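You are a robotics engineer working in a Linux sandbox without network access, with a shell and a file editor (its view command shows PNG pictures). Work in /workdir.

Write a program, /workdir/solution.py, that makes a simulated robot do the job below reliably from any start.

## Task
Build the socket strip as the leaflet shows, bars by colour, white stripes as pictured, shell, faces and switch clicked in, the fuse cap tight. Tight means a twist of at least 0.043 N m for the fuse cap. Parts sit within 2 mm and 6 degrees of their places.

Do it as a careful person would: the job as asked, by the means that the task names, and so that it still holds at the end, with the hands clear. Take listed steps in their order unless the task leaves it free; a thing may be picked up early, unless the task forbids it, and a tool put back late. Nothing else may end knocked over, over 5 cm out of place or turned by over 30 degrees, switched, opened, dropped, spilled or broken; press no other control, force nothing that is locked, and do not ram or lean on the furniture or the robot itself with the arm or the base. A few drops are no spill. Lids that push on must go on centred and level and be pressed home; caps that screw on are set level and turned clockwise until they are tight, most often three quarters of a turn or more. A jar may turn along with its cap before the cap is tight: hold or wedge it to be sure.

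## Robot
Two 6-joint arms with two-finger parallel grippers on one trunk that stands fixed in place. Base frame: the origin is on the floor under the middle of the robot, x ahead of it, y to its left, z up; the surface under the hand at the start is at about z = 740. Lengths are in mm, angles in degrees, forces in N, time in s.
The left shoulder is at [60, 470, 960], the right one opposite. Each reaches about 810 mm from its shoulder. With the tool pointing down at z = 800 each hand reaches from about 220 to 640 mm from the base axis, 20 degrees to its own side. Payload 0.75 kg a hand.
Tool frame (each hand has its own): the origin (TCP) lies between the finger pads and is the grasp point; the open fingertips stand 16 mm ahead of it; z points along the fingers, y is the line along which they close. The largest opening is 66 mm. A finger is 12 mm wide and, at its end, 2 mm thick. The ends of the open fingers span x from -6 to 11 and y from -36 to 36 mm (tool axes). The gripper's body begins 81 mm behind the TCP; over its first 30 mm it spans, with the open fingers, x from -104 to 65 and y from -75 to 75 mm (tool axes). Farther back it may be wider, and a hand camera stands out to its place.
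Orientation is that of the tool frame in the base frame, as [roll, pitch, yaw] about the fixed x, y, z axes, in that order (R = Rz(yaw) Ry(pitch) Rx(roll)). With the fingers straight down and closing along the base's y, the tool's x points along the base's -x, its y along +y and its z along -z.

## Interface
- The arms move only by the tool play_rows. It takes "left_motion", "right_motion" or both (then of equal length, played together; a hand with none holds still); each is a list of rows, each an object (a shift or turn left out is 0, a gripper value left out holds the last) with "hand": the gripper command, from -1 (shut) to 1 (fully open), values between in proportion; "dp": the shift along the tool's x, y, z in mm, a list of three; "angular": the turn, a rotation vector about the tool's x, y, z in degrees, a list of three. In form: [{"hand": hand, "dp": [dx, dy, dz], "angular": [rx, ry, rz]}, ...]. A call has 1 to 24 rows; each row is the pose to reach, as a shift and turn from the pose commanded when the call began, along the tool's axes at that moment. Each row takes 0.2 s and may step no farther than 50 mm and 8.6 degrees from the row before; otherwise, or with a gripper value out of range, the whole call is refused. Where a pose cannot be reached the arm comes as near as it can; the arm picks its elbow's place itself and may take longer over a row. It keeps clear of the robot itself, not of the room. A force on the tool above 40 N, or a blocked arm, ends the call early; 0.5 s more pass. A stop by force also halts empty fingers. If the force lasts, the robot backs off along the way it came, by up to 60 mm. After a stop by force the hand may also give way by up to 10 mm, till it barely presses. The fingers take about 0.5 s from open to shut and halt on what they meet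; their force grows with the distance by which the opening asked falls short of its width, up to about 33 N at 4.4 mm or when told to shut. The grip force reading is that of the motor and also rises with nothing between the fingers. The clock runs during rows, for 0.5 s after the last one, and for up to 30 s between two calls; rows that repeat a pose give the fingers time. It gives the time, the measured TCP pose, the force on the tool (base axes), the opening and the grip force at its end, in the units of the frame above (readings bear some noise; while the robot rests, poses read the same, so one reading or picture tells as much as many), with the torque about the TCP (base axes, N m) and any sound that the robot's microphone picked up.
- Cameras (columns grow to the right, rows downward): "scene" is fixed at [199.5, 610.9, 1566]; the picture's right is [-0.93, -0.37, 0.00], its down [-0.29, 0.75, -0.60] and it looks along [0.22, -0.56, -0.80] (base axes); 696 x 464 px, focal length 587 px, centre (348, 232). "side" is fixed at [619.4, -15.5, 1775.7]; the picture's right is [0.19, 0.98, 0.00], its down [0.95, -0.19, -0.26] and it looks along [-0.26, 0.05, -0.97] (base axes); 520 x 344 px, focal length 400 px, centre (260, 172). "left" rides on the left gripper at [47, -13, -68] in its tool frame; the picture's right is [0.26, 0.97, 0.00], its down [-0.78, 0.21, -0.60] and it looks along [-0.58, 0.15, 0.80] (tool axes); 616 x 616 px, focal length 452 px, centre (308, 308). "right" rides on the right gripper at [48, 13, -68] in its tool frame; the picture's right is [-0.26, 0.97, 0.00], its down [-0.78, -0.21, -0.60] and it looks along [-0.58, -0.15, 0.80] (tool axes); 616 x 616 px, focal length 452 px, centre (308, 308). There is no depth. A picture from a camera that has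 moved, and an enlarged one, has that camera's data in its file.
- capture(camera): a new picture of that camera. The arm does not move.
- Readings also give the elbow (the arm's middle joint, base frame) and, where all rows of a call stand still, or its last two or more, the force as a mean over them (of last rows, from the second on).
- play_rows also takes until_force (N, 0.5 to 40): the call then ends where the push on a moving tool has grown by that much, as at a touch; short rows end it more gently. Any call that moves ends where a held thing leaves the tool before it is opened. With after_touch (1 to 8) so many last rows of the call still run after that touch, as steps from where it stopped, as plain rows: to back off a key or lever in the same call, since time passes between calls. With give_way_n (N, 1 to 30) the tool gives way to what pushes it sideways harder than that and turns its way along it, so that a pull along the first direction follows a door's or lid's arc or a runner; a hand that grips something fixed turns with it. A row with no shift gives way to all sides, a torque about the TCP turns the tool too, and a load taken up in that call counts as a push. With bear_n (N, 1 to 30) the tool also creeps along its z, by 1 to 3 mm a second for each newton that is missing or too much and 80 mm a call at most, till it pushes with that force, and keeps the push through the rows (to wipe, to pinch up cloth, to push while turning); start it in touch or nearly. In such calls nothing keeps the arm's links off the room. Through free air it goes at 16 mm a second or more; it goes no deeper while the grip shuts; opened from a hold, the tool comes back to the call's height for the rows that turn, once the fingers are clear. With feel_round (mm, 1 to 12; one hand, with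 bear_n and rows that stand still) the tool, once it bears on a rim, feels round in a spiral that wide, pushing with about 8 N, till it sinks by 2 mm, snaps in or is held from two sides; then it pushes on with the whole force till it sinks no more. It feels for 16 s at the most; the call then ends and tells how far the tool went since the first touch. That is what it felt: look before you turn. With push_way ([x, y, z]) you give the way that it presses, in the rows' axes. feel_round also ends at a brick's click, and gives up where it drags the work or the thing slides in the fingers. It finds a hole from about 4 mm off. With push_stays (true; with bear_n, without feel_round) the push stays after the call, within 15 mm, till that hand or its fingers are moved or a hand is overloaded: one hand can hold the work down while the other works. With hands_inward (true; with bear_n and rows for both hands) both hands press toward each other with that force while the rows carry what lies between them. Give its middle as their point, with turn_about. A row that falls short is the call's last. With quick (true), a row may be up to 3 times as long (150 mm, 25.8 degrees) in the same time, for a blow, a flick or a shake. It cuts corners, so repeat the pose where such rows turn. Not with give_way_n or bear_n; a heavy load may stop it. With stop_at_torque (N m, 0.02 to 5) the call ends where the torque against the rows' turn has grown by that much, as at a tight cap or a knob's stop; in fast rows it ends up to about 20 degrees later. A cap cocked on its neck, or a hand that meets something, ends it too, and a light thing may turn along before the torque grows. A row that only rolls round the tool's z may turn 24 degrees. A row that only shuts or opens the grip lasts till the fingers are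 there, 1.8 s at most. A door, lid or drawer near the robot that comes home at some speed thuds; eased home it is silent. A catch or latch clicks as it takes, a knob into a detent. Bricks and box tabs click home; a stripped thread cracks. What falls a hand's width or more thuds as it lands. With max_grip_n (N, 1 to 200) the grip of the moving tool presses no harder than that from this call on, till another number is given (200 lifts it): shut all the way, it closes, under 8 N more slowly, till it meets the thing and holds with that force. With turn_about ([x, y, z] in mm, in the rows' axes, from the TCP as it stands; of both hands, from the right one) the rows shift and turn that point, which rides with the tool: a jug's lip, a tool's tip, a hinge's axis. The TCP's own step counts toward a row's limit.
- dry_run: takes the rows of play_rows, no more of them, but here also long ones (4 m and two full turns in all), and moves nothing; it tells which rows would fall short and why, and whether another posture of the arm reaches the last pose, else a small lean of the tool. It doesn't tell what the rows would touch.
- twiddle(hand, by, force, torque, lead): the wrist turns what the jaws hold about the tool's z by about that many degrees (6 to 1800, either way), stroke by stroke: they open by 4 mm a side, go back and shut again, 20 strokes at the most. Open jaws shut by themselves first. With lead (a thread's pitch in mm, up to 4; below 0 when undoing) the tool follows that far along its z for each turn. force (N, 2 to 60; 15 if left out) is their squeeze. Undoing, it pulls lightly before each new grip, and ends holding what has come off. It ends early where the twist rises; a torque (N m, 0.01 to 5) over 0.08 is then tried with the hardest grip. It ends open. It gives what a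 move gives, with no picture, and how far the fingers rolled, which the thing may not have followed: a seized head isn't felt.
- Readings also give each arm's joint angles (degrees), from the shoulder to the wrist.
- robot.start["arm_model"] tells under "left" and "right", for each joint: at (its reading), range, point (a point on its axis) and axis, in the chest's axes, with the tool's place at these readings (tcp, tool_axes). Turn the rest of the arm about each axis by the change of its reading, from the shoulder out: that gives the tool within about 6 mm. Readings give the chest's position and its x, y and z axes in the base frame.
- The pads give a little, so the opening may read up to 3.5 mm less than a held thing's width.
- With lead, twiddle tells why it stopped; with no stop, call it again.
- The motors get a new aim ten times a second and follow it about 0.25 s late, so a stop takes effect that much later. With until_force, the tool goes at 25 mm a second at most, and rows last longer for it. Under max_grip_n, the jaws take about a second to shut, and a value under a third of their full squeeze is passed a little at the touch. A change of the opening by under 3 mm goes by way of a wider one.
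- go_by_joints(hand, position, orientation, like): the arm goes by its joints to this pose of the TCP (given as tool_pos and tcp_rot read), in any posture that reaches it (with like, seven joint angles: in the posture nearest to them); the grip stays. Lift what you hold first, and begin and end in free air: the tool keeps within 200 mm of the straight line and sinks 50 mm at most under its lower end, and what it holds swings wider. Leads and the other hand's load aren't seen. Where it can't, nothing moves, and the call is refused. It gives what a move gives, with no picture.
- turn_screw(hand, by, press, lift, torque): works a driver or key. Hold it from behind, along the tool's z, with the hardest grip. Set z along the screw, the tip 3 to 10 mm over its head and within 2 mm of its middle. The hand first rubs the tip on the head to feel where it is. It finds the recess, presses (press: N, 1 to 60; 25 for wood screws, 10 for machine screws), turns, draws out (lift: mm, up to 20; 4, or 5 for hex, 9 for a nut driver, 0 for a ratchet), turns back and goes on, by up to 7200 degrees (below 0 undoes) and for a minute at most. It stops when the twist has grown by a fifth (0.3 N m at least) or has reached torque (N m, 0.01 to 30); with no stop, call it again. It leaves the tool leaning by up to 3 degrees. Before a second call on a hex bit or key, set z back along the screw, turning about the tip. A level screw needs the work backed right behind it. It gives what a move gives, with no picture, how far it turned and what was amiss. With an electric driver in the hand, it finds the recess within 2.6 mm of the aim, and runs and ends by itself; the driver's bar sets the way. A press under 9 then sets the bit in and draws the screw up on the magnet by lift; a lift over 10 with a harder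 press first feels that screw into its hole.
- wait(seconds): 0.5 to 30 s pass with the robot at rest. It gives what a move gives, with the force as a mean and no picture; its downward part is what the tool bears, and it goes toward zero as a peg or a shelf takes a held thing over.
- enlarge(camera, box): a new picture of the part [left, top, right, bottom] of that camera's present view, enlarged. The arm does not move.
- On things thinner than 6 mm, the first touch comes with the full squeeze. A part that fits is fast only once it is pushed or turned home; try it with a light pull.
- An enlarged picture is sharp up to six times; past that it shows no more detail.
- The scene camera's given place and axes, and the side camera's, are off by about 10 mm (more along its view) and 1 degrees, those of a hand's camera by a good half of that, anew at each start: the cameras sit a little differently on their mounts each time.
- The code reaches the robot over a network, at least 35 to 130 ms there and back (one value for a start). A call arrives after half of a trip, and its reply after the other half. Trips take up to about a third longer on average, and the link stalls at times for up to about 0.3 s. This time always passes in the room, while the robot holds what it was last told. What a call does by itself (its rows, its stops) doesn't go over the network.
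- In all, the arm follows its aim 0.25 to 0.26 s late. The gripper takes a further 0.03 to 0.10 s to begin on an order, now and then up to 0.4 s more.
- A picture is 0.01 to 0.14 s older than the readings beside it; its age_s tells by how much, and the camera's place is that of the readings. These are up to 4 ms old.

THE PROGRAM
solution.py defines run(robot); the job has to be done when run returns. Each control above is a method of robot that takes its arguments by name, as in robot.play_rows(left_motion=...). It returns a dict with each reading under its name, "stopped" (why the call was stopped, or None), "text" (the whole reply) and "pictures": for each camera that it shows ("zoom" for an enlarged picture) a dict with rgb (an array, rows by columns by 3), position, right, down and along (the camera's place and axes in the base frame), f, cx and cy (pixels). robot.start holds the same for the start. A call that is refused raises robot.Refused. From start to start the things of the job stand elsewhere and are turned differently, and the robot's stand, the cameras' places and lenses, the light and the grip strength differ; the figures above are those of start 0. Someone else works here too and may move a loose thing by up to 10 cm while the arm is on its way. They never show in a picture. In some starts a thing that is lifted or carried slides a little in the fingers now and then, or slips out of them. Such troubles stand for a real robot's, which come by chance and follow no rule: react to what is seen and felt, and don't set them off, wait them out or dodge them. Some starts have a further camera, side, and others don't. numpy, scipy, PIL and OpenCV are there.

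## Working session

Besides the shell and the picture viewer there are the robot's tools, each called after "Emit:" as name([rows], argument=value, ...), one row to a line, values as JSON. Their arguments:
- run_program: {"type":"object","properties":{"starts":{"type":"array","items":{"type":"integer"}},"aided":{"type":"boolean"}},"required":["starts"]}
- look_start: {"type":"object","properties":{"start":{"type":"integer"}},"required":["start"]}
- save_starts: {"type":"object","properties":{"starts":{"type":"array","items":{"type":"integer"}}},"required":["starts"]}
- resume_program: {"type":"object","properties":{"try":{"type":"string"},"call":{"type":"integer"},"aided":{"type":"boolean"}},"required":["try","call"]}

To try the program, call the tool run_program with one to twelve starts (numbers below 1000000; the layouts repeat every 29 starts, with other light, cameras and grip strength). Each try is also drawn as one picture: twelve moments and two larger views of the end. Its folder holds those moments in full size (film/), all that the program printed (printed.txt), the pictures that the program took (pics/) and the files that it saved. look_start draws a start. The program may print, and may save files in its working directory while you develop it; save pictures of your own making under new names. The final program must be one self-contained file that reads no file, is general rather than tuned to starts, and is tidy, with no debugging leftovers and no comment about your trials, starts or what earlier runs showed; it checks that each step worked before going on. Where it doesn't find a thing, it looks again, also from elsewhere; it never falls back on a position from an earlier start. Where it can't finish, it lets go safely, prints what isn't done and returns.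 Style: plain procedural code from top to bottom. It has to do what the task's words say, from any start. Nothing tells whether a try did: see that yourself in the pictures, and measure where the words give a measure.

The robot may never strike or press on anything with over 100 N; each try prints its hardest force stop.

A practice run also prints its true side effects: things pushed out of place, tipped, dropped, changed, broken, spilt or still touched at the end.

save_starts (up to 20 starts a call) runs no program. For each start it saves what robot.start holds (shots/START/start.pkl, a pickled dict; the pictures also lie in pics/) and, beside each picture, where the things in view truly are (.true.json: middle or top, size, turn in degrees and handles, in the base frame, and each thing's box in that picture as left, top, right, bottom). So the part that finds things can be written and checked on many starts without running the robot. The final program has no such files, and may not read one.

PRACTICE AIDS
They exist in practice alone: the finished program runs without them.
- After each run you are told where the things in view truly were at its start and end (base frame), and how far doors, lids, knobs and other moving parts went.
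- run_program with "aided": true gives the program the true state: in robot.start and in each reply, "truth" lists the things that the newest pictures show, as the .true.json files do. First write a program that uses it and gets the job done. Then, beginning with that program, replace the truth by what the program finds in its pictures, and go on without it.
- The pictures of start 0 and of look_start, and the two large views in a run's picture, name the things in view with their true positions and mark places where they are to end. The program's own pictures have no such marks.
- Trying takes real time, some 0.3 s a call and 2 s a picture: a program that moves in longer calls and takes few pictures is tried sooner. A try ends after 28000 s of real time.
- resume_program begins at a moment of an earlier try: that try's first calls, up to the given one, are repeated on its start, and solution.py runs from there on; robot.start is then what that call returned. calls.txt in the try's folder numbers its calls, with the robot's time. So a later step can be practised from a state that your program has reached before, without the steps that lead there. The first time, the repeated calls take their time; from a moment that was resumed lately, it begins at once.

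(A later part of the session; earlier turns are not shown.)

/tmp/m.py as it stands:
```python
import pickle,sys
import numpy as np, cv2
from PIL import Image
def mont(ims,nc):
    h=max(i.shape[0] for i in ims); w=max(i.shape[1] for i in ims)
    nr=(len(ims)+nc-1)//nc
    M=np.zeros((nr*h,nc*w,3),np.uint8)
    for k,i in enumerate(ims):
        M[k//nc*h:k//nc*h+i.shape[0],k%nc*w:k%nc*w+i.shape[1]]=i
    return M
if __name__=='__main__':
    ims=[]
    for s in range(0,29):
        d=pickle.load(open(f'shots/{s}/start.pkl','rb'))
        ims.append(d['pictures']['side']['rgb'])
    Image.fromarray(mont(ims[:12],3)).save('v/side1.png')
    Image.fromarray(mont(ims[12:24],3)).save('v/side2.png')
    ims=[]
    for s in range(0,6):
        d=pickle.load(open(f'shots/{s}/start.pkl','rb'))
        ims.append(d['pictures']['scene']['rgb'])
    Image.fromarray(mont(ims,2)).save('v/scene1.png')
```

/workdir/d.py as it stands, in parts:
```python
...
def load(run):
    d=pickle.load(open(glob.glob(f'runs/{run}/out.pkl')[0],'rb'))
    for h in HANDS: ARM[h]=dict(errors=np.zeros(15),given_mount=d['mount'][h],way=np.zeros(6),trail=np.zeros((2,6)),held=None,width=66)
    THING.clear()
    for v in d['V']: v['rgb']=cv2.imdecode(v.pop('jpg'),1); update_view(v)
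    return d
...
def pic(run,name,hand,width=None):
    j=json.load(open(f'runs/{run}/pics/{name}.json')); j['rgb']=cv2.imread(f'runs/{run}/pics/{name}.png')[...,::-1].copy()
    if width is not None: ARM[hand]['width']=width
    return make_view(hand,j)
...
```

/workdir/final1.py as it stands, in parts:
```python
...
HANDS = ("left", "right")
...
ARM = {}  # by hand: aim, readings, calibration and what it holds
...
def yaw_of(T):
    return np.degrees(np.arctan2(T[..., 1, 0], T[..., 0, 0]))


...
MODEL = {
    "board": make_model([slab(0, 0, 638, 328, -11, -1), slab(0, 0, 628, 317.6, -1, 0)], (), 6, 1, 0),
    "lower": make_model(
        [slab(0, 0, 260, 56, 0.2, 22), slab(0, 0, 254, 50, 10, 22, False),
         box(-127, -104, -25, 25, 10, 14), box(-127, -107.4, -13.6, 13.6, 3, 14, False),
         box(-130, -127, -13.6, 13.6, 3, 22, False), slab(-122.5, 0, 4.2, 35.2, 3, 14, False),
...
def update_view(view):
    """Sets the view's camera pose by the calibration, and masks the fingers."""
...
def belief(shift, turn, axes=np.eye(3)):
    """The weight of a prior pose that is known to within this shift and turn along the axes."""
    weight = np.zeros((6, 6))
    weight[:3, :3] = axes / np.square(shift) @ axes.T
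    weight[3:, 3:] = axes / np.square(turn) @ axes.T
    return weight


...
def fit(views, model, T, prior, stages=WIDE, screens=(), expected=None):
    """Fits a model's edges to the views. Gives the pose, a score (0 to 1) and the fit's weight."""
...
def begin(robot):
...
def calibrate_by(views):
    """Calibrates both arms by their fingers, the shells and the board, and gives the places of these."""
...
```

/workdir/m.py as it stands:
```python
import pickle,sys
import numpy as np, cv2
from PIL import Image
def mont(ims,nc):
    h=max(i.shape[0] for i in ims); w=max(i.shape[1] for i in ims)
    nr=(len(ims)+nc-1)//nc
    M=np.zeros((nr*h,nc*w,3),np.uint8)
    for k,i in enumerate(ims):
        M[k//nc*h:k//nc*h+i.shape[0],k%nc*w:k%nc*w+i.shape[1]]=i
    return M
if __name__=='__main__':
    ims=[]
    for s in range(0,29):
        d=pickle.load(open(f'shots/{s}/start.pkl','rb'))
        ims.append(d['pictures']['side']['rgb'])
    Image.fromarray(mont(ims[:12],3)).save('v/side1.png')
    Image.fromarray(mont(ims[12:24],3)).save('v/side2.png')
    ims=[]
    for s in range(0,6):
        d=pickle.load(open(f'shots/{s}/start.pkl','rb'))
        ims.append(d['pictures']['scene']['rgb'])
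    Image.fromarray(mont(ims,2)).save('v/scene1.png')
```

View /workdir/v/a.png

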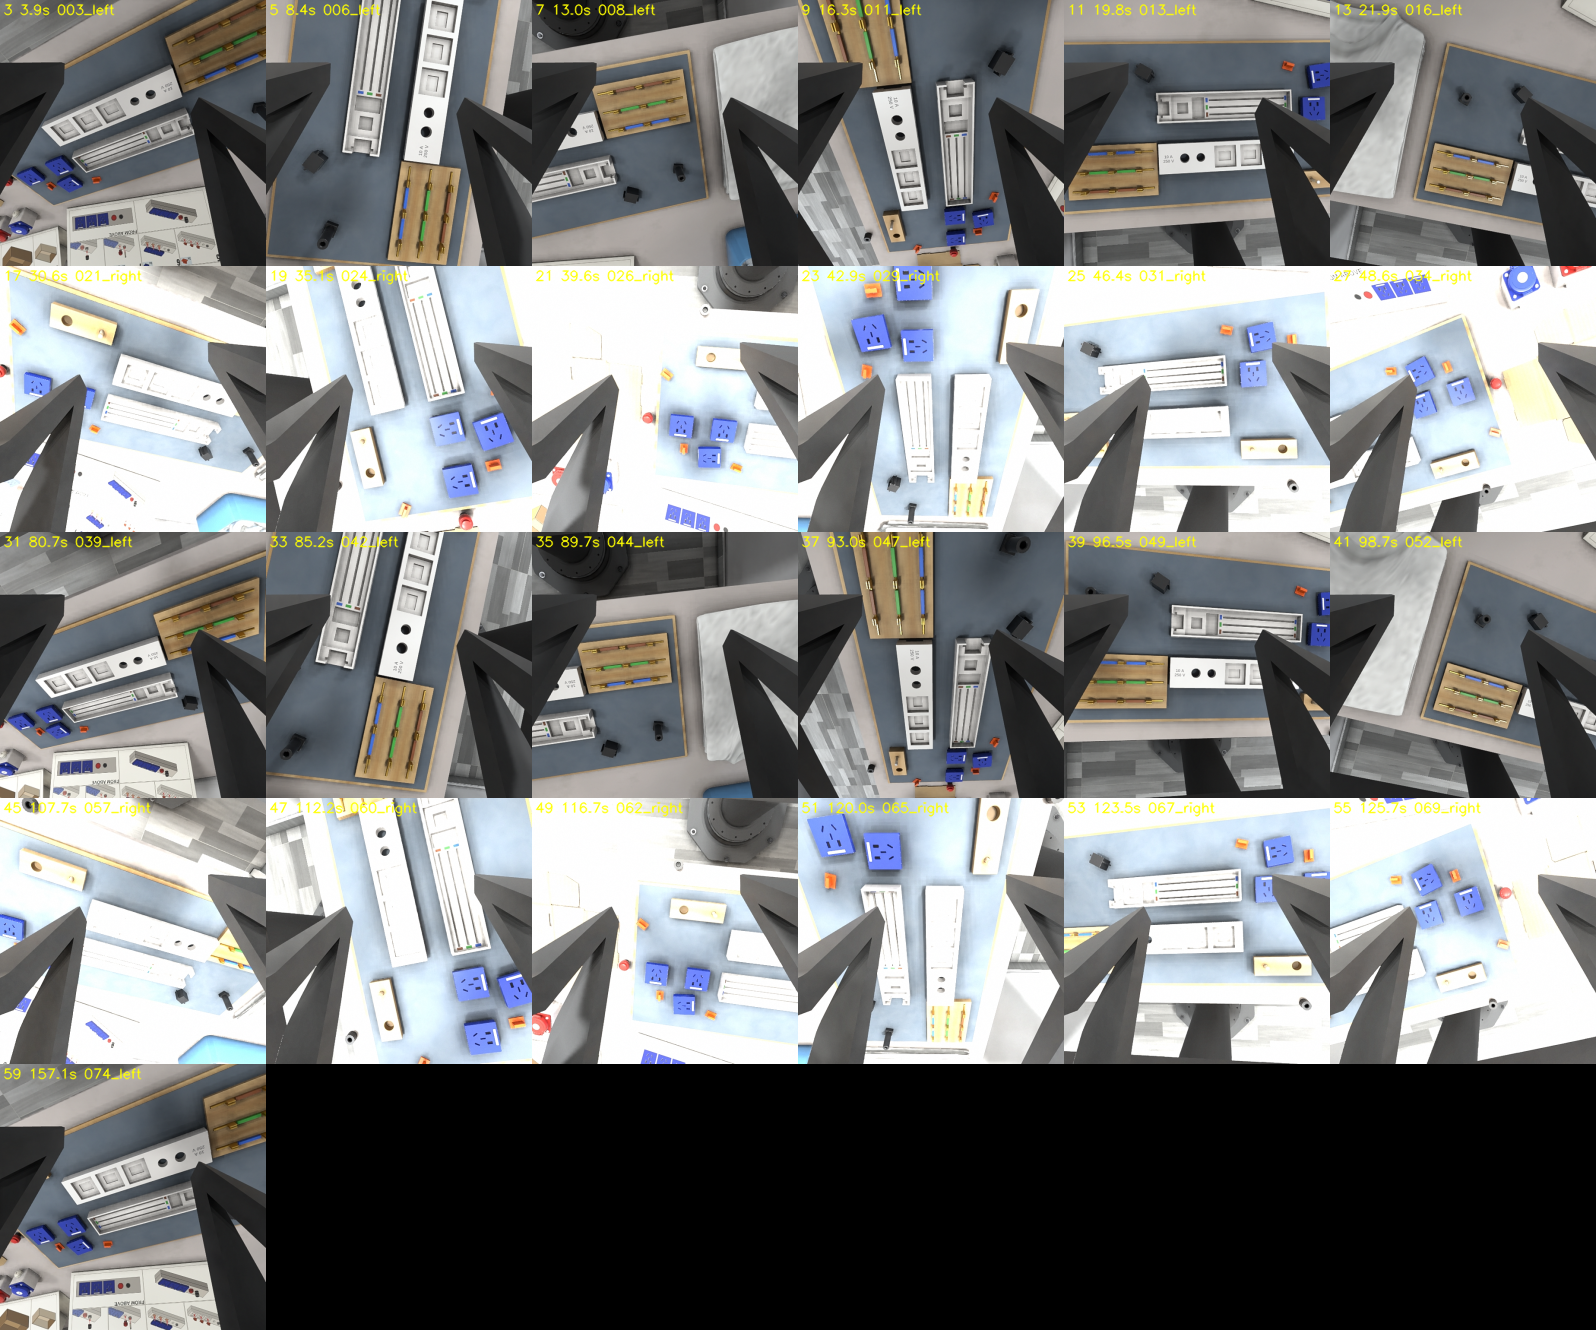

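```bash
cd /workdir; sed -n 1,200p src/40_vision.py; cat x.py | head -60; grep -n "def read_pose\|def take_in" -A16 src/30_arms.py | head -70
```

```text
# ---------------------------------------------------------------------------- fitting models

WIDE = ((2, 6), (2, 4), (1, 5), (1, 3), (0, 4), (0, 2))  # pyramid level, reach in its pixels
NARROW = WIDE[2:]


def camera_pose(picture):
    axes = np.array([picture["right"], picture["down"], picture["along"]]).T
    return pose(picture["position"], Rotation.from_matrix(axes).as_matrix())


def make_view(hand, picture):
    view = dict(hand=hand, rgb=picture["rgb"], f=picture["f"], width=ARM[hand]["width"],
                centre=np.array([picture["cx"], picture["cy"]]) - 0.5,
                q=joints_at(hand, camera_pose(picture) @ inv(ARM[hand]["given_mount"])))
    update_view(view)
    return view


def update_view(view):
    """Sets the view's camera pose by the calibration, and masks the fingers."""
    hand = view["hand"]
    view["tool"] = true_pose(hand, view["q"])
    view["camera"] = view["tool"] @ mount(hand)
    view["free"] = np.ones(view["rgb"].shape[:2], np.uint8)
    for side in (-1, 1):
        for backs in ((0, 45), (45, 72)):
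            corners = []
            for back in backs:
                rear, front, inner, outer = finger_section(view["width"], back)
                corners += [(x, side * y, 16 - back) for y in (inner, outer)
                            for x in (rear, front + 8 * (back > 45))]
            pixels = project(view, apply(view["tool"], np.array(corners))).clip(-9000, 9000)
            cv2.fillConvexPoly(view["free"], cv2.convexHull(np.round(pixels).astype(np.int32)), 0)
    view["free"] = cv2.erode(view["free"], np.ones((9, 9), np.uint8))


def snap(hand, point=None, radius=0):
    """A new view; given a point, enlarged to this radius around it."""
    if point is None:
        return make_view(hand, STATE["robot"].capture(camera=hand)["pictures"][hand])
    lens = ARM[hand]["lens"]
    p = apply(inv(tool(hand) @ mount(hand)), point)
    size = lens["size"]
    half = np.clip(lens["f"] * radius / p[2], size / 10, size / 2)
    u, v = np.clip(p[:2] / p[2] * lens["f"] + [lens["cx"], lens["cy"]], half, size - half)
    part = [int(u - half), int(v - half), int(u - half) + int(2 * half), int(v - half) + int(2 * half)]
    return make_view(hand, STATE["robot"].enlarge(camera=hand, box=part)["pictures"]["zoom"])


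def snap_blank(hand):
    """A view without a picture, to tell what the camera would see."""
    lens = ARM[hand]["lens"]
    view = dict(hand=hand, rgb=np.zeros((lens["size"],) * 2), f=lens["f"], width=ARM[hand]["width"],
                centre=np.array([lens["cx"], lens["cy"]]), q=ARM[hand]["q"])
    update_view(view)
    return view


def pyramid(view, level):
    if "levels" not in view:
        view["levels"] = [cv2.GaussianBlur(np.log(view["rgb"].astype(np.float32) + 20), (0, 0), 0.7)]
    while len(view["levels"]) <= level:
        view["levels"].append(cv2.pyrDown(view["levels"][-1]))
    return view["levels"][level]


def project(view, points):
    Q = apply(inv(view["camera"]), points)
    return Q[..., :2] / np.maximum(Q[..., 2:], 1) * view["f"] + view["centre"]


def in_sight(view, pixels):
    u, v = np.round(pixels).clip(-1, 9999).astype(int).T
    rows, columns = view["free"].shape
    seen = (u > 3) & (v > 3) & (u < columns - 4) & (v < rows - 4)
    seen[seen] = view["free"][v[seen], u[seen]] > 0
    return seen


def edge_normals(Q, D):
    """Unit normals in the picture of edges with these places and directions in the camera frame."""
    tangent = D[..., :2] - Q[..., :2] / Q[..., 2:] * D[..., 2:]
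    return unit(tangent)[..., ::-1] * [1, -1], norm(tangent, axis=-1)


def edges_in_view(view, model, T, screens=()):
    """The model's edges that are in sight: points, pixels, normals there and weights."""
    eye = view["camera"][:3, 3]
    P, D, W = visible_edges(model, apply(inv(T), eye))
    P, R = apply(T, P), view["camera"][:3, :3]
    Q = (P - eye) @ R
    normal, length = edge_normals(Q, D @ T[:3, :3].T @ R)
    pixels = project(view, P)
    keep = in_sight(view, pixels) & (length > 0.15) & (Q[:, 2] > 20)
    for kind, place in screens:
        back = inv(place)
        ahead = P[keep] + 0.8 * unit(eye - P[keep])
        keep[keep] = ~screened(MODEL[kind], apply(back, ahead), apply(back, eye))
    return P[keep], pixels[keep], normal[keep], W[keep]


def edge_candidates(view, pixels, normal, level, reach):
    """Offsets and strengths of the three strongest edges along each normal."""
    steps = np.arange(-reach - 2, reach + 3)
    tangent = normal[:, ::-1] * [1, -1]
    grid = (pixels[:, None, None] / 2**level + steps[:, None] * normal[:, None, None]
            + np.array([-1.5, 0, 1.5])[:, None, None] * tangent[:, None, None])
    profile = cv2.remap(pyramid(view, level), grid.reshape(len(pixels), -1, 2).astype(np.float32), None,
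                        cv2.INTER_LINEAR, borderMode=cv2.BORDER_REPLICATE)
    profile = profile.reshape(len(pixels), 3, -1, 3).mean(1)
    slope = norm(profile[:, 2:] - profile[:, :-2], axis=2)
    a, b, c = slope[:, :-2], slope[:, 1:-1], slope[:, 2:]
    strength = np.where((b >= a) & (b > c), b, 0)
    offset = steps[2:-2] + np.clip(0.5 * (a - c) / np.minimum(a - 2 * b + c, -1e-6), -1, 1)
    best = np.argsort(-strength, 1)[:, :3]
    return np.take_along_axis(offset, best, 1) * 2**level, np.take_along_axis(strength, best, 1)


def belief(shift, turn, axes=np.eye(3)):
    """The weight of a prior pose that is known to within this shift and turn along the axes."""
    weight = np.zeros((6, 6))
    weight[:3, :3] = axes / np.square(shift) @ axes.T
    weight[3:, 3:] = axes / np.square(turn) @ axes.T
    return weight


def pixel_slopes(view, P, normal, centre):
    """How far edges move along their normals as their body shifts, and turns about the centre."""
    Q = apply(inv(view["camera"]), P)
    slope = np.c_[normal, -np.sum(normal * Q[:, :2], 1) / Q[:, 2]] * view["f"] / Q[:, 2:]
    slope = slope @ view["camera"][:3, :3].T
    return np.c_[slope, np.radians(np.cross(P - centre, slope))]


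def fit(views, model, T, prior, stages=WIDE, screens=(), expected=None):
    """Fits a model's edges to the views. Gives the pose, a score (0 to 1) and the fit's weight."""
    expected = T if expected is None else expected
    for level, reach in stages:
        centre = apply(T, model["mid"])
        drift = np.r_[centre - apply(expected, model["mid"]), turn_of(T @ inv(expected))]
        rows = []
        for view in views:
            P, pixels, normal, W = edges_in_view(view, model, T, screens)
            if len(P):
                J = pixel_slopes(view, P, normal, centre)
                rows.append((J, W) + edge_candidates(view, pixels, normal, level, reach))
        if sum(len(row[0]) for row in rows) < 12:
            return T, 0.0, np.zeros((6, 6))
        J, W, offset, strength = (np.concatenate(column) for column in zip(*rows))
        quality = (strength / (strength + 0.06)) ** 2
        step, index = np.zeros(6), np.arange(len(J))
        for scale in np.geomspace(0.7 * reach, max(0.9, 0.2 * reach), 5) * 2**level:
            match = quality / (1 + ((offset - (J @ step)[:, None]) / scale) ** 2) ** 2
            best = match.argmax(1)
            weight = match[index, best] * W * 0.25 / scale**2
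            firmness = J.T @ (J * weight[:, None])
            step = np.linalg.solve(firmness + prior, J.T @ (weight * offset[index, best]) - prior @ drift)
        T = nudged(T, step, centre)
    return T, float(match[index, best] @ W / W.sum()), firmness


def edge_maps(view, level, margin):
    """For twelve directions, how much of an edge with that normal each pixel shows."""
    gx, gy = (cv2.Sobel(pyramid(view, level), cv2.CV_32F, *d) / 4 for d in ((1, 0), (0, 1)))
    xx, xy, yy = (gx * gx).sum(2), (gx * gy).sum(2), (gy * gy).sum(2)
    strength, direction = np.sqrt(xx + yy), 0.5 * np.arctan2(2 * xy, xx - yy)
    strength = strength / (strength + 0.12) * view["free"][:: 2**level, :: 2**level]
    maps = [cv2.GaussianBlur(strength * np.cos(direction - k * np.float32(np.pi / 12)) ** 8, (0, 0), 0.7)
            for k in range(12)]
    maps = np.pad(maps, ((0, 0), (margin, margin + 1), (margin, margin + 1)))
    return np.lib.stride_tricks.sliding_window_view(maps, (2 * margin + 1,) * 2, (1, 2))


def direction_bins(normal):
    return np.round(np.arctan2(normal[..., 1], normal[..., 0]) * 12 / np.pi).astype(int) % 12


def slide(view, model, guesses, level, margin, screens=()):
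    """Slides each guess over the picture to where its edges match best; the best come first."""
    maps = edge_maps(view, level, margin)
    found = []
    for T in guesses:
        P, pixels, normal, W = edges_in_view(view, model, T, screens)
        some = slice(None, None, len(P) // 300 + 1)
        if len(P) > 12:
            u, v = np.round(pixels[some] / 2**level).astype(int).T
            score = np.tensordot(W[some], maps[direction_bins(normal[some]), v, u], 1) / W[some].sum()
            row, column = np.unravel_index(score.argmax(), score.shape)
            depth = apply(inv(view["camera"]), P)[:, 2].mean()
            shift = np.array([column - margin, row - margin, 0]) * 2**level * depth / view["f"]
            found.append((score.max(), moved(T, view["camera"][:3, :3] @ shift)))
    return [T for _, T in sorted(found, key=lambda pair: -pair[0])]


def best_fit(views, model, guesses, prior, **options):
    results = [fit(views, model, T, prior, **options) for T in guesses]
    return max(results, key=lambda result: result[1], default=(None, 0.0, None))


# development helpers
import sys; sys.path.insert(0,'/workdir')
from main import *
import main, pickle, time
np.set_printoptions(precision=1,suppress=True,linewidth=200)
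N=[0]
import builtins
def log(*a): builtins.print(*a,file=open('log.txt','a'))
def note(name,view,T,score,firmness):
    try: note_(name,view,T,score,firmness)
    except Exception as e: log('note failed',name,score,e)
def note_(name,view,T,score,firmness):
    th=THING[name]; m=MODEL[th['kind']]; before=T if th['pose'] is None else th['pose']; im=view['rgb'].copy()
    for u in edges_in_view(view,m,T,screens_for(name) if th["pose"] is not None else ())[1]: cv2.circle(im,(int(u[0]*8),int(u[1]*8)),5,(255,0,255),-1,cv2.LINE_AA,3)
    N[0]+=1; cv2.imwrite(f'n{N[0]:03d}_{name}.jpg'.replace(' ','_'),im[...,::-1])
    if False:
        h=view['hand']; pickle.dump(dict(name=name,kind=th['kind'],T=T,before=before,jpg=cv2.imencode('.jpg',view['rgb'],[1,95])[1],view={k:view[k] for k in('hand','f','width','centre','q')},arm={k:ARM[h][k] for k in('errors','given_mount','white')}),open(f'h{N[0]:03d}.pkl','wb'))
    sd=np.sqrt(np.diag(inv(firmness+belief(50,50))))
    log(f'  [{N[0]}] {sys._getframe(3).f_code.co_name} {name} {score:.2f}',apply(T,m['mid'])-apply(before,m['mid']),turn_of(T@inv(before)),'sd',sd[:3])
main.say=log
def both(*a): log(*a); builtins.print(*a)
main.print=both
main.note=note
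KIND={'lower shell':'lower','upper shell':'upper','power inlet':'inlet','fuse holder':'holder','ceramic fuse':'fuse','safety shutter':'shutter','switch button':'switch','fuse cap':'cap','socket face':'face'}
def from_truth(TR,L):
    tl=[t for t in TR if t['name']=='lower shell'][0]
    W=L['lower']@inv(flat(*tl['centre'][:2],751,tl['yaw'])); STATE['board']=L['board']; STATE['W']=W
    for t in TR:
        kind='bar' if 'bar' in t['name'] else KIND.get(t['name'])
        if not kind: continue
        name=t['name'].split()[0]+' bar' if kind=='bar' else kind
        if kind in('shutter','face'): name+=' %d'%sum(x['kind']==kind for x in THING.values())
        THING[name]=dict(kind=kind,pose=L.get(kind,W@flat(*t['centre'][:2],t['foot_top_z'][0],t['yaw'])),tilt=t['tilt'])
    THING['rack']=dict(kind='rack',pose=moved(THING['green bar']['pose'],-2*Z)); THING['block']=dict(kind='block',pose=moved(THING['fuse']['pose'],-2*Z))
def dump(tag):
    pickle.dump((ARM,THING,{k:v for k,v in STATE.items() if k not in('robot','reply','lens')}),open(f'state_{tag}.pkl','wb')); log('dump',tag,'t',STATE['reply']['time_s'])
def restore(robot,path):
    a,t,s=pickle.load(open(path,'rb')); ARM.update(a); THING.update(t); STATE.update(s); STATE['robot']=robot; take_in(robot.start)
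SEAT={**{c+' bar':(flat(45,y,3),7) for c,y in GROOVES_Y.items()},'inlet':(flat(-118.6,0,3),19),'holder':(flat(-82,0,3),7),'upper':(flat(0,0,16),21.7),**{f'shutter {i}':(flat(u,0,29.3),2.7) for i,u in enumerate(SOCKETS_X)},**{f'face {i}':(flat(u,0,32),7) for i,u in enumerate(SOCKETS_X)},'fuse':(flat(-82,0,24),24),'switch':(flat(-52,0,27),12),'cap':(flat(-82,0,44),4)}
def force(h): return np.array(STATE['reply'][h+'_wrist_force'])
def sound(): return [l for l in STATE['reply']['text'].split('\n') if 'sound' in l.lower() or 'click' in l.lower()]
def tell(robot,h,names):
    r=robot.capture(camera='scene'); W=STATE['W']
    lo=[t for t in r['truth'] if t['name']=='lower shell']
    for t in r['truth']:
        if any(n in t['name'] for n in names): print('   truth',t['name'],t['centre'],t['yaw'],t['tilt'],t.get('foot_top_z'))
LOG=[]
_play=main.play
def play(hand,aims,grip=None,**o):
    r=_play(hand,aims,grip,**o)
    LOG.append(dict(hand=hand,aim=np.array(aims[-1]),q=ARM[hand]['q'].copy(),F=np.array(r[hand+'_wrist_force']),M=np.array(r[hand+'_wrist_torque']),stopped=r['stopped'],o=o))
    s=short(r)
    if s: log('      *',s)
    return r
main.play=play
def short(r): return ' | '.join(l for l in r['text'].split('\n') if l and not any(l.startswith(k) for k in('left_','right_','chest','time_s','left joints','right joints','stops so far')))[:260]
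main.force=force; main.checkpoint=dump


def report(TR):
68:def read_pose(reply, hand):
69-    R = Rotation.from_euler("xyz", reply[hand + "_tcp_rot"], degrees=True).as_matrix()
70-    return pose(reply[hand + "_tool_pos"], R)
71-
72-
73:def take_in(reply, active=None):
74-    """Keeps a reply's readings, and counts the catches heard to close less those heard to open.
75-
76-    After a stop the moving arm is aimed at where it stands.
77-    """
78-    STATE["reply"], text = reply, reply.get("text", "")
79-    STATE["clicks"] += text.count("snap") + text.count("click") - text.count("pop")
80-    for hand in HANDS:
81-        arm = ARM[hand]
82-        arm["q"] = joints_at(hand, read_pose(reply, hand))
83-        arm["width"] = reply[hand + "_gripper_width"]
84-        if hand == active and reply["stopped"]:
85-            arm["aim"] = arm["q"].copy()
86-        elif hand == active and "out of reach" in text:
87-            arm["aim"] = arm["q"] - trailing(arm["q"], np.zeros(6))
88-        if arm["held"]:
89-            THING[arm["held"]]["pose"] = tool(hand) @ arm["grip"]
```

Emit:
save_starts(starts=[201])

```text
shots/201: start.pkl, pics/000_scene.true.json, pics/000_right.true.json, pics/000_left.true.json, pics/000_side.true.json
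```

```bash
cd /workdir; export OPENBLAS_NUM_THREADS=1; cat > m3.py <<'E'
from d import *
import sys
main.say=print
run=sys.argv[1]; st=pickle.load(open(f'shots/{sys.argv[2]}/start.pkl','rb'))
class R: start=st
begin(R)
fs=[f for f in sorted(glob.glob(f'runs/{run}/pics/*.json')) if '/000_' not in f]
V=[pic(run,f.split('/')[-1][:-5],f.split('_')[-1][:-5]) for f in fs[:36]]
_c=main.calibrate
def cal(s,v):
    r=_c(s,v); print('  cal',[(x['hand'][0],x['name'][0],round(x['trust'],1)) for x in s if x['name']!='fingers'], {k:(T[:2,3].round(),round(yaw_of(T))) for k,T in r.items()}); return r
main.calibrate=cal
for k in range(int(sys.argv[3]) if len(sys.argv)>3 else 3):
    views=V[12*k:12*k+12]
    for v in views: update_view(v)
    P=calibrate_by(views); print(k,P is not None,[ARM[h]['errors'] for h in HANDS])
    if P: break
if P:
  for v in views:
    print(v['hand'],[round(fit([v],MODEL[n],P[n],belief(10,2))[1],2) for n in P])
E
time python m3.py 056_start201 201; sed -n '/^def balance_white/,/^def /p' src/*.py; cat runs/056_start201/pics/000_right.json; python - <<'E'
import cv2,glob,numpy as np
for r in sorted(glob.glob('runs/0[45]*_start*')):
    o=[]
    for h in('left','right'):
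        fs=sorted(glob.glob(f'{r}/pics/0[0-3][1-9]_{h}.png'))[:5]
        if fs: 
            a=np.array([cv2.imread(f) for f in fs]); o.append((round((a.min(3)>=250).mean(),2),int(np.median(a))))
    print(r,o)
E
```

```text
fingers 0.7629291369068547
fingers 0.7254270355239923
  cal [] {}
  cal [('l', 'u', np.float64(0.9)), ('l', 'l', np.float64(0.9)), ('l', 'l', np.float64(0.9)), ('l', 'l', np.float64(0.1)), ('l', 'l', np.float64(0.9)), ('l', 'u', np.float64(0.8))] {'lower': (array([517.,  29.]), -89), 'upper': (array([422.,  27.]), -89)}
  cal [('l', 'l', np.float64(0.9)), ('l', 'u', np.float64(1.0)), ('l', 'l', np.float64(0.9)), ('l', 'u', np.float64(0.9)), ('l', 'l', np.float64(0.9)), ('l', 'u', np.float64(1.0)), ('l', 'l', np.float64(0.1)), ('l', 'u', np.float64(0.8)), ('l', 'l', np.float64(0.9)), ('l', 'u', np.float64(0.9)), ('l', 'l', np.float64(1.0)), ('l', 'u', np.float64(0.1)), ('r', 'l', np.float64(1.0))] {'lower': (array([514.,  28.]), -89), 'upper': (array([420.,  27.]), -89)}
  cal [('l', 'l', np.float64(0.9)), ('l', 'u', np.float64(0.9)), ('l', 'l', np.float64(0.9)), ('l', 'u', np.float64(0.9)), ('l', 'b', np.float64(0.4)), ('l', 'l', np.float64(0.9)), ('l', 'u', np.float64(0.9)), ('l', 'b', np.float64(0.3)), ('l', 'l', np.float64(0.1)), ('l', 'u', np.float64(0.8)), ('l', 'b', np.float64(0.5)), ('l', 'l', np.float64(0.9)), ('l', 'u', np.float64(0.9)), ('l', 'b', np.float64(0.9)), ('l', 'l', np.float64(1.0)), ('l', 'u', np.float64(0.1)), ('l', 'b', np.float64(0.1)), ('r', 'l', np.float64(0.7)), ('r', 'u', np.float64(1.0)), ('r', 'l', np.float64(0.1)), ('r', 'l', np.float64(0.3)), ('r', 'u', np.float64(0.8))] {'board': (array([482.,  21.]), 90), 'lower': (array([512.,  24.]), -90), 'upper': (array([417.,  23.]), -90)}
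  cal [('l', 'l', np.float64(0.9)), ('l', 'u', np.float64(0.9)), ('l', 'b', np.float64(0.4)), ('l', 'l', np.float64(0.9)), ('l', 'u', np.float64(0.9)), ('l', 'b', np.float64(0.4)), ('l', 'l', np.float64(0.9)), ('l', 'u', np.float64(1.0)), ('l', 'b', np.float64(0.5)), ('l', 'l', np.float64(0.1)), ('l', 'u', np.float64(0.8)), ('l', 'b', np.float64(0.9)), ('l', 'l', np.float64(0.9)), ('l', 'u', np.float64(0.9)), ('l', 'b', np.float64(0.1)), ('l', 'l', np.float64(1.0)), ('l', 'u', np.float64(0.2)), ('r', 'l', np.float64(0.6)), ('r', 'u', np.float64(1.0)), ('r', 'l', np.float64(0.2)), ('r', 'u', np.float64(1.0))] {'board': (array([481.,  21.]), 90), 'lower': (array([511.,  23.]), -90), 'upper': (array([416.,  23.]), -90)}
calibrated [12, 3] 21
0 False [array([ 0.55,  0.03, -0.19, -2.81, -0.37, -3.84, -1.74, -0.79, -1.78,  1.74,  8.56, -1.51, -0.27, -0.28, -0.01]), array([ 0.48,  0.19, -0.19, -0.73, -0.67,  2.06,  1.74,  0.79, -1.41, -6.67,  2.23, -6.4 , -0.26,  0.28,  0.21])]
fingers 0.735430658342805
fingers 0.7178034315364461
  cal [] {}
  cal [('l', 'u', np.float64(0.9)), ('l', 'l', np.float64(0.8)), ('l', 'l', np.float64(0.9)), ('l', 'l', np.float64(0.3)), ('l', 'u', np.float64(0.7))] {'lower': (array([518.,  28.]), -89), 'upper': (array([423.,  27.]), -89)}
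  cal [('l', 'l', np.float64(1.0)), ('l', 'u', np.float64(0.9)), ('l', 'l', np.float64(0.7)), ('l', 'u', np.float64(0.7)), ('l', 'l', np.float64(0.9)), ('l', 'u', np.float64(0.1)), ('l', 'l', np.float64(0.9)), ('l', 'u', np.float64(0.8)), ('l', 'l', np.float64(0.8)), ('l', 'u', np.float64(0.7)), ('l', 'u', np.float64(0.3))] {'lower': (array([518.,  29.]), -89), 'upper': (array([423.,  27.]), -89)}
  cal [('l', 'l', np.float64(0.9)), ('l', 'u', np.float64(0.9)), ('l', 'b', np.float64(0.4)), ('l', 'l', np.float64(0.8)), ('l', 'u', np.float64(0.7)), ('l', 'b', np.float64(0.7)), ('l', 'l', np.float64(0.9)), ('l', 'u', np.float64(0.1)), ('l', 'b', np.float64(0.1)), ('l', 'l', np.float64(0.9)), ('l', 'u', np.float64(0.8)), ('l', 'b', np.float64(0.8)), ('l', 'l', np.float64(0.8)), ('l', 'u', np.float64(0.6)), ('l', 'b', np.float64(0.9)), ('l', 'u', np.float64(0.3)), ('l', 'b', np.float64(0.1))] {'board': (array([487.,  28.]), 91), 'lower': (array([518.,  29.]), -89), 'upper': (array([423.,  27.]), -89)}
  cal [('l', 'b', np.float64(0.5)), ('l', 'l', np.float64(1.0)), ('l', 'u', np.float64(0.9)), ('l', 'b', np.float64(0.1)), ('l', 'l', np.float64(0.8)), ('l', 'u', np.float64(0.6)), ('l', 'b', np.float64(0.1)), ('l', 'l', np.float64(0.9)), ('l', 'u', np.float64(0.1)), ('l', 'b', np.float64(0.8)), ('l', 'l', np.float64(0.9)), ('l', 'u', np.float64(0.8)), ('l', 'b', np.float64(0.2)), ('l', 'l', np.float64(0.8)), ('l', 'u', np.float64(0.6)), ('l', 'b', np.float64(0.8)), ('l', 'u', np.float64(0.3))] {'board': (array([488.,  28.]), 91), 'lower': (array([518.,  28.]), -89), 'upper': (array([423.,  27.]), -89)}
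calibrated [11, 0] 17
1 False [array([ 0.01,  0.22, -0.3 , -2.84, -0.39, -3.73, -0.  , -0.  , -0.43,  1.76,  8.61, -1.48, -0.27, -0.32, -0.03]), array([ 0.  , -0.  , -0.  , -0.  , -0.  , -0.  ,  0.  ,  0.  ,  0.  , -6.38,  2.24, -6.36, -0.22,  0.14,  0.17])]
fingers 0.7571465807371195
fingers 0.7294887746087533
  cal [] {}
  cal [('l', 'u', np.float64(1.0)), ('l', 'l', np.float64(0.9)), ('l', 'u', np.float64(0.9)), ('l', 'u', np.float64(0.9)), ('l', 'l', np.float64(0.9)), ('l', 'u', np.float64(0.9)), ('l', 'l', np.float64(0.8)), ('l', 'u', np.float64(0.5))] {'lower': (array([517.,  29.]), -89), 'upper': (array([422.,  27.]), -89)}
  cal [('l', 'l', np.float64(0.9)), ('l', 'u', np.float64(1.0)), ('l', 'l', np.float64(1.0)), ('l', 'u', np.float64(0.9)), ('l', 'l', np.float64(0.9)), ('l', 'u', np.float64(1.0)), ('l', 'l', np.float64(0.9)), ('l', 'u', np.float64(0.9)), ('l', 'l', np.float64(0.9)), ('l', 'u', np.float64(0.8)), ('l', 'l', np.float64(1.0)), ('l', 'u', np.float64(1.0))] {'lower': (array([517.,  29.]), -89), 'upper': (array([422.,  28.]), -89)}
  cal [('l', 'l', np.float64(0.9)), ('l', 'u', np.float64(1.0)), ('l', 'b', np.float64(0.5)), ('l', 'l', np.float64(0.9)), ('l', 'u', np.float64(0.9)), ('l', 'b', np.float64(0.9)), ('l', 'l', np.float64(0.9)), ('l', 'u', np.float64(1.0)), ('l', 'b', np.float64(0.8)), ('l', 'l', np.float64(0.8)), ('l', 'u', np.float64(1.0)), ('l', 'b', np.float64(0.8)), ('l', 'l', np.float64(0.8)), ('l', 'u', np.float64(0.8)), ('l', 'b', np.float64(1.0)), ('l', 'l', np.float64(0.9)), ('l', 'u', np.float64(1.0)), ('l', 'b', np.float64(0.0))] {'board': (array([487.,  29.]), 91), 'lower': (array([517.,  29.]), -89), 'upper': (array([423.,  28.]), -89)}
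  cal [('l', 'b', np.float64(0.5)), ('l', 'l', np.float64(0.9)), ('l', 'u', np.float64(1.0)), ('l', 'b', np.float64(0.9)), ('l', 'l', np.float64(0.9)), ('l', 'u', np.float64(0.9)), ('l', 'b', np.float64(0.8)), ('l', 'l', np.float64(0.9)), ('l', 'u', np.float64(1.0)), ('l', 'b', np.float64(0.8)), ('l', 'l', np.float64(0.8)), ('l', 'u', np.float64(1.0)), ('l', 'b', np.float64(1.0)), ('l', 'l', np.float64(0.8)), ('l', 'u', np.float64(0.8)), ('l', 'b', np.float64(0.1)), ('l', 'l', np.float64(0.9)), ('l', 'u', np.float64(1.0))] {'board': (array([487.,  29.]), 91), 'lower': (array([517.,  29.]), -89), 'upper': (array([423.,  28.]), -89)}
calibrated [17, 0] 18
2 False [array([-0.01, -0.05,  0.09, -2.88, -0.55, -3.61, -0.  , -0.  , -0.71,  1.81,  8.52, -1.55, -0.23, -0.43, -0.05]), array([ 0.  , -0.  , -0.  , -0.  , -0.  , -0.  ,  0.  ,  0.  ,  0.  , -6.52,  2.13, -6.38, -0.28,  0.22,  0.22])]
def balance_white(views):
    """Takes each camera's white from the upper shell."""
    top = on_map(THING["upper"]["pose"], "upper", -4)
    for hand in HANDS:
        layers = [plan_view(view, view["rgb"], BOARD_Z + 23) for view in views if view["hand"] == hand]
        pixels = np.concatenate([layer[top & (valid > 0)] for layer, valid in layers])
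        ARM[hand]["white"] = np.median(pixels, 0)


def ramp(value, zero, one):
{"position": [304.7, -213.0, 1124.6], "right": [0.2534, 0.9672, -0.0168], "down": [0.7862, -0.1957, 0.5861], "along": [0.5637, -0.1617, -0.81], "f": 452.5, "cx": 308.0, "cy": 308.0, "age_s": 0.114}runs/040_start72 []
runs/041_start66 [(np.float64(0.0), 90), (np.float64(0.0), 97)]
runs/041_start71 [(np.float64(0.0), 89), (np.float64(0.0), 100)]
runs/041_start77 [(np.float64(0.0), 78), (np.float64(0.0), 94)]
runs/041_start78 [(np.float64(0.0), 89), (np.float64(0.0), 90)]
runs/042_start66 []
runs/043_start66 []
runs/044_start66 []
runs/045_start33 [(np.float64(0.0), 88), (np.float64(0.0), 93)]
runs/045_start39 [(np.float64(0.0), 81), (np.float64(0.0), 108)]
runs/045_start45 [(np.float64(0.0), 105), (np.float64(0.0), 100)]
runs/045_start54 [(np.float64(0.0), 97), (np.float64(0.0), 98)]
runs/046_start39 []
runs/047_start34 [(np.float64(0.0), 94), (np.float64(0.0), 91)]
runs/047_start50 [(np.float64(0.0), 89), (np.float64(0.0), 91)]
runs/048_start37 [(np.float64(0.0), 88), (np.float64(0.0), 78)]
runs/048_start46 [(np.float64(0.0), 90), (np.float64(0.0), 102)]
runs/048_start53 [(np.float64(0.0), 98), (np.float64(0.0), 103)]
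runs/048_start63 [(np.float64(0.0), 96), (np.float64(0.0), 86)]
runs/049_start63 []
runs/050_start63 []
runs/051_start63 []
runs/052_start102 [(np.float64(0.0), 93), (np.float64(0.0), 98)]
runs/052_start105 [(np.float64(0.0), 79), (np.float64(0.0), 95)]
runs/052_start116 [(np.float64(0.0), 80), (np.float64(0.0), 87)]
runs/052_start88 [(np.float64(0.0), 90), (np.float64(0.0), 99)]
runs/052_start89 [(np.float64(0.0), 93), (np.float64(0.0), 95)]
runs/052_start98 [(np.float64(0.0), 83), (np.float64(0.0), 98)]
runs/053_start63 []
runs/054_start109 [(np.float64(0.0), 95), (np.float64(0.0), 90)]
runs/054_start110 [(np.float64(0.0), 83), (np.float64(0.0), 87)]
runs/054_start113 [(np.float64(0.0), 94), (np.float64(0.0), 90)]
runs/054_start115 [(np.float64(0.0), 77), (np.float64(0.0), 93)]
runs/054_start117 [(np.float64(0.0), 89), (np.float64(0.0), 98)]
runs/054_start145 [(np.float64(0.0), 96), (np.float64(0.0), 104)]
runs/054_start92 [(np.float64(0.0), 91), (np.float64(0.0), 108)]
runs/054_start95 [(np.float64(0.0), 90), (np.float64(0.0), 99)]
runs/055_start117 []
runs/056_start200 [(np.float64(0.0), 86), (np.float64(0.0), 88)]
runs/056_start201 [(np.float64(0.0), 97), (np.float64(0.36), 235)]
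runs/056_start202 [(np.float64(0.0), 90), (np.float64(0.0), 99)]
runs/056_start203 [(np.float64(0.0), 85), (np.float64(0.0), 99)]
runs/056_start204 [(np.float64(0.0), 90), (np.float64(0.0), 93)]
runs/056_start205 [(np.float64(0.0), 92), (np.float64(0.0), 96)]
real	1m6.024s
user	1m4.810s
sys	0m0.981s
```

```bash
cd /workdir; export OPENBLAS_NUM_THREADS=1; python - <<'E'
import cv2,glob,numpy as np
from m import mont
o=[]
for r in sorted(glob.glob('shots/*'))+sorted(glob.glob('runs/05[246]_start*')):
    s=[]
    for h in('left','right'):
        a=cv2.imread(f'{r}/pics/000_{h}.png')
        if a is not None: s.append((round(float((a.min(2)>=250).mean()),2),int(np.median(a)),int(a.mean())))
    o.append((r,s))
o.sort(key=lambda x:-max(y[2] for y in x[1]) if x[1] else 0)
for x in o[:6]: print(x)
r='runs/056_start201/pics/'
cv2.imwrite('v/a.png',mont([cv2.imread(r+n+'.png') for n in('000_left','000_right','024_right','031_right')],2))
E
sed -n 1,140p src/60_finding.py
```

```text
('shots/201', [(0.0, 108, 117), (0.4, 252, 201)])
('runs/056_start201', [(0.0, 108, 117), (0.4, 252, 201)])
('shots/2', [(0.0, 95, 100), (0.01, 145, 134)])
('shots/22', [(0.0, 81, 91), (0.0, 135, 132)])
('shots/39', [(0.0, 90, 98), (0.0, 123, 130)])
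('shots/19', [(0.0, 95, 110), (0.0, 128, 128)])
# ---------------------------------------------------------------------------- finding the parts

PAINT = {"face": "blue", "shutter": "orange", "switch": "red", "inlet": "black", "holder": "black",
         "cap": "black", "fuse": "white"}
SLEEVES = {"brown bar": "orange", "green bar": "green", "blue bar": "blue"}
LEAST_MERIT = {"face": 0.35, "shutter": 0.3, "bar": 0.27, "switch": 0.22, "fuse": 0.15}
LOOSE = ("inlet", "holder", "switch", "cap", *("%s %d" % (kind, k) for kind in ("shutter", "face") for k in (1, 2, 3)))
# The middle and half width of each colour's hue, and its least saturation.
HUES = {"blue": (230, 14, 0.25), "orange": (16, 7, 0.3), "red": (0, 9, 0.25), "wood": (34, 9, 0.15),
        "green": (115, 30, 0.25)}
# Places on a part that are lighter (1) or darker (-1) than the rest of it.
SPOTS = {"face": ([(x, 19, 15.6) for x in (-8, 0, 8)], 1),
         "inlet": ([(-8.4, y, z) for y, z in PINS], 1),
         "cap": ([(x, y, -0.3) for x in (-1, 1) for y in (-1, 1)], -1)}


def paint_of(name):
    return SLEEVES.get(name) or PAINT.get(THING[name]["kind"], "white")


def balance_white(views):
    """Takes each camera's white from the upper shell."""
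    top = on_map(THING["upper"]["pose"], "upper", -4)
    for hand in HANDS:
        layers = [plan_view(view, view["rgb"], BOARD_Z + 23) for view in views if view["hand"] == hand]
        pixels = np.concatenate([layer[top & (valid > 0)] for layer, valid in layers])
        ARM[hand]["white"] = np.median(pixels, 0)


def ramp(value, zero, one):
    return np.clip((value - zero) / (one - zero), 0, 1).astype(np.float32)


def colours(view):
    """For each colour of the parts, how well every pixel matches it (0 to 1)."""
    if "colours" not in view:
        smooth = cv2.GaussianBlur(view["rgb"].astype(np.float32), (0, 0), 0.8)
        balanced = smooth / np.float32(ARM[view["hand"]]["white"])
        hue, saturation, value = cv2.split(cv2.cvtColor(balanced, cv2.COLOR_RGB2HSV))
        view["colours"] = {
            name: ramp(abs((hue - middle + 180) % 360 - 180), half + 2, half - 2) * ramp(saturation, least, least + 0.1)
            for name, (middle, half, least) in HUES.items()}
        small = cv2.resize(value, None, fx=113 / view["f"], fy=113 / view["f"], interpolation=cv2.INTER_AREA)
        usual = cv2.resize(cv2.medianBlur(np.uint8(np.clip(160 * small, 0, 255)), 25), value.shape) / 160
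        darker = np.log((usual + 0.03) / (value + 0.03))
        grey = ramp(saturation - 0.02 / (value + 0.01), 0.16, 0.08)
        view["colours"]["black"] = grey * (ramp(value, 0.5, 0.3) + ramp(darker, 0.1, 0.5)) / 2
        view["colours"]["white"] = grey * ramp(darker, -0.1, -0.4)
    return view["colours"]


def directions(count):
    """Unit vectors spread evenly over the sphere."""
    k = np.arange(count)
    return about(2, 137.5 * k) @ about(1, np.degrees(np.arccos((2 * k + 1) / count - 1))) @ Z


def turned_alike(kind, turns, R, degrees):
    """Which of the turns leave the part standing as R does, to within this angle."""
    alike = alike_seats(kind, pose(R=R))[:, :3, :3]
    return (turns.reshape(-1, 9) @ alike.reshape(-1, 9).T).max(1) > 1 + 2 * np.cos(np.radians(degrees))


@lru_cache(None)
def turns_of(kind):
    """Orientations of the part all round, without those that look alike."""
    tilts = np.array([swing(down, -Z) for down in np.r_[-np.eye(3)[::-1], np.eye(3), directions(180)]])
    turns = (about(2, np.arange(0, 360, 12)) @ tilts[:, None]).reshape(-1, 3, 3)
    keep = np.ones(len(turns), bool)
    for k, R in enumerate(turns):
        if keep[k]:
            keep[k + 1:] &= ~turned_alike(kind, turns[k + 1:], R, 10)
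    return turns[keep]


@lru_cache(None)
def aspects_of(kind):
    """For eyes all round the part, a sample of the edges in sight and the length of them all."""
    model, eyes, samples = MODEL[kind], directions(400), []
    for eye in eyes:
        P, D, W = visible_edges(model, model["mid"] + 190 * eye)
        some = np.searchsorted(np.cumsum(W), (spread(96, 1)[:, 0] + 1) / 2 * W.sum())
        samples.append((P[some] - model["mid"], D[some], W.sum() * model["spacing"]))
    return eyes, *map(np.array, zip(*samples))


def coloured_edge_maps(view, colour, point, cell, margin):
    """Edge maps round the point with pixels of this size. Edges near the colour count most."""
    zoom = apply(inv(view["camera"]), point)[2] / view["f"] / cell
    small = [cv2.resize(layer, None, fx=zoom, fy=zoom, interpolation=cv2.INTER_AREA)
             for layer in (pyramid(view, 0), colours(view)[colour], np.float32(view["free"]))]
    weight = small[2] * (0.3 + 0.7 * cv2.dilate(small[1], np.ones((3, 3))))
    return edge_maps(dict(levels=small[:1], free=weight), 0, margin), zoom


def search(views, kind, colour, point, count=24):
    """Poses near the point, resting a little below it, in which the part's edges match the views best."""
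    model, turns = MODEL[kind], turns_of(kind)
    eyes, points, ways, lengths = aspects_of(kind)
    cell = norm(model["high"] - model["low"]) / 36
    lift = -(turns[:, 2] @ (hull_of(kind) - model["mid"]).T).min(1)
    middles = point + (lift[:, None] - 10.5) * Z
    shifts = np.mgrid[-10:11, -10:11, -3:4].reshape(3, -1).T * [cell, cell, 2.3]
    total = np.zeros((len(turns), len(shifts)), np.float32)
    for view in views:
        maps, zoom = coloured_edge_maps(view, colour, point, cell, 14)
        moves = (project(view, point + shifts) - project(view, point)) * zoom
        column, row = np.round(moves + 14).clip(0, 28).astype(int).T
        back = inv(view["camera"]) @ pose(middles, turns)
        aspect = (inv(back)[:, :3, 3] @ eyes.T).argmax(1)
        Q = apply(back, points[aspect])
        bins = direction_bins(edge_normals(Q, ways[aspect] @ back[:, :3, :3].transpose(0, 2, 1))[0])
        pixels = (Q[..., :2] / Q[..., 2:] * view["f"] + view["centre"] + 0.5) * zoom
        u, v = np.moveaxis(pixels.astype(int).clip(0, maps.shape[1] - 1), 2, 0)
        for k in range(len(turns)):
            total[k] += (maps[bins[k], v[k], u[k]].mean(0)[row, column] - 0.07) * lengths[aspect[k]]
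    score, guesses = total.max(1), []
    for _ in range(count):
        k = score.argmax()
        guesses.append(pose(middles[k] + shifts[total[k].argmax()] - turns[k] @ model["mid"], turns[k]))
        score[turned_alike(kind, turns, turns[k], 18)] = -np.inf
    return guesses


def corners_of(shape):
    form, _, low, high = shape
    ring = about(2, np.arange(45, 405, 90 if form == "box" else 22.5))[:, :, 0] * (2**0.5 if form == "box" else 1)
    return (low + high) / 2 + np.r_[ring + Z, ring - Z] * (high - low) / 2


def silhouette(view, kind, T):
    """The pixels that the coloured blocks of the part cover."""
    drawn = np.zeros(view["free"].shape, np.uint8)
    for shape in MODEL[kind]["shapes"][{"switch": 1, "bar": 4}.get(kind, 0):]:
        if shape[1]:
            pixels = project(view, apply(T, corners_of(shape))).clip(-999, 9999).astype(np.int32)
            cv2.fillConvexPoly(drawn, cv2.convexHull(pixels), 1)
    return drawn
```

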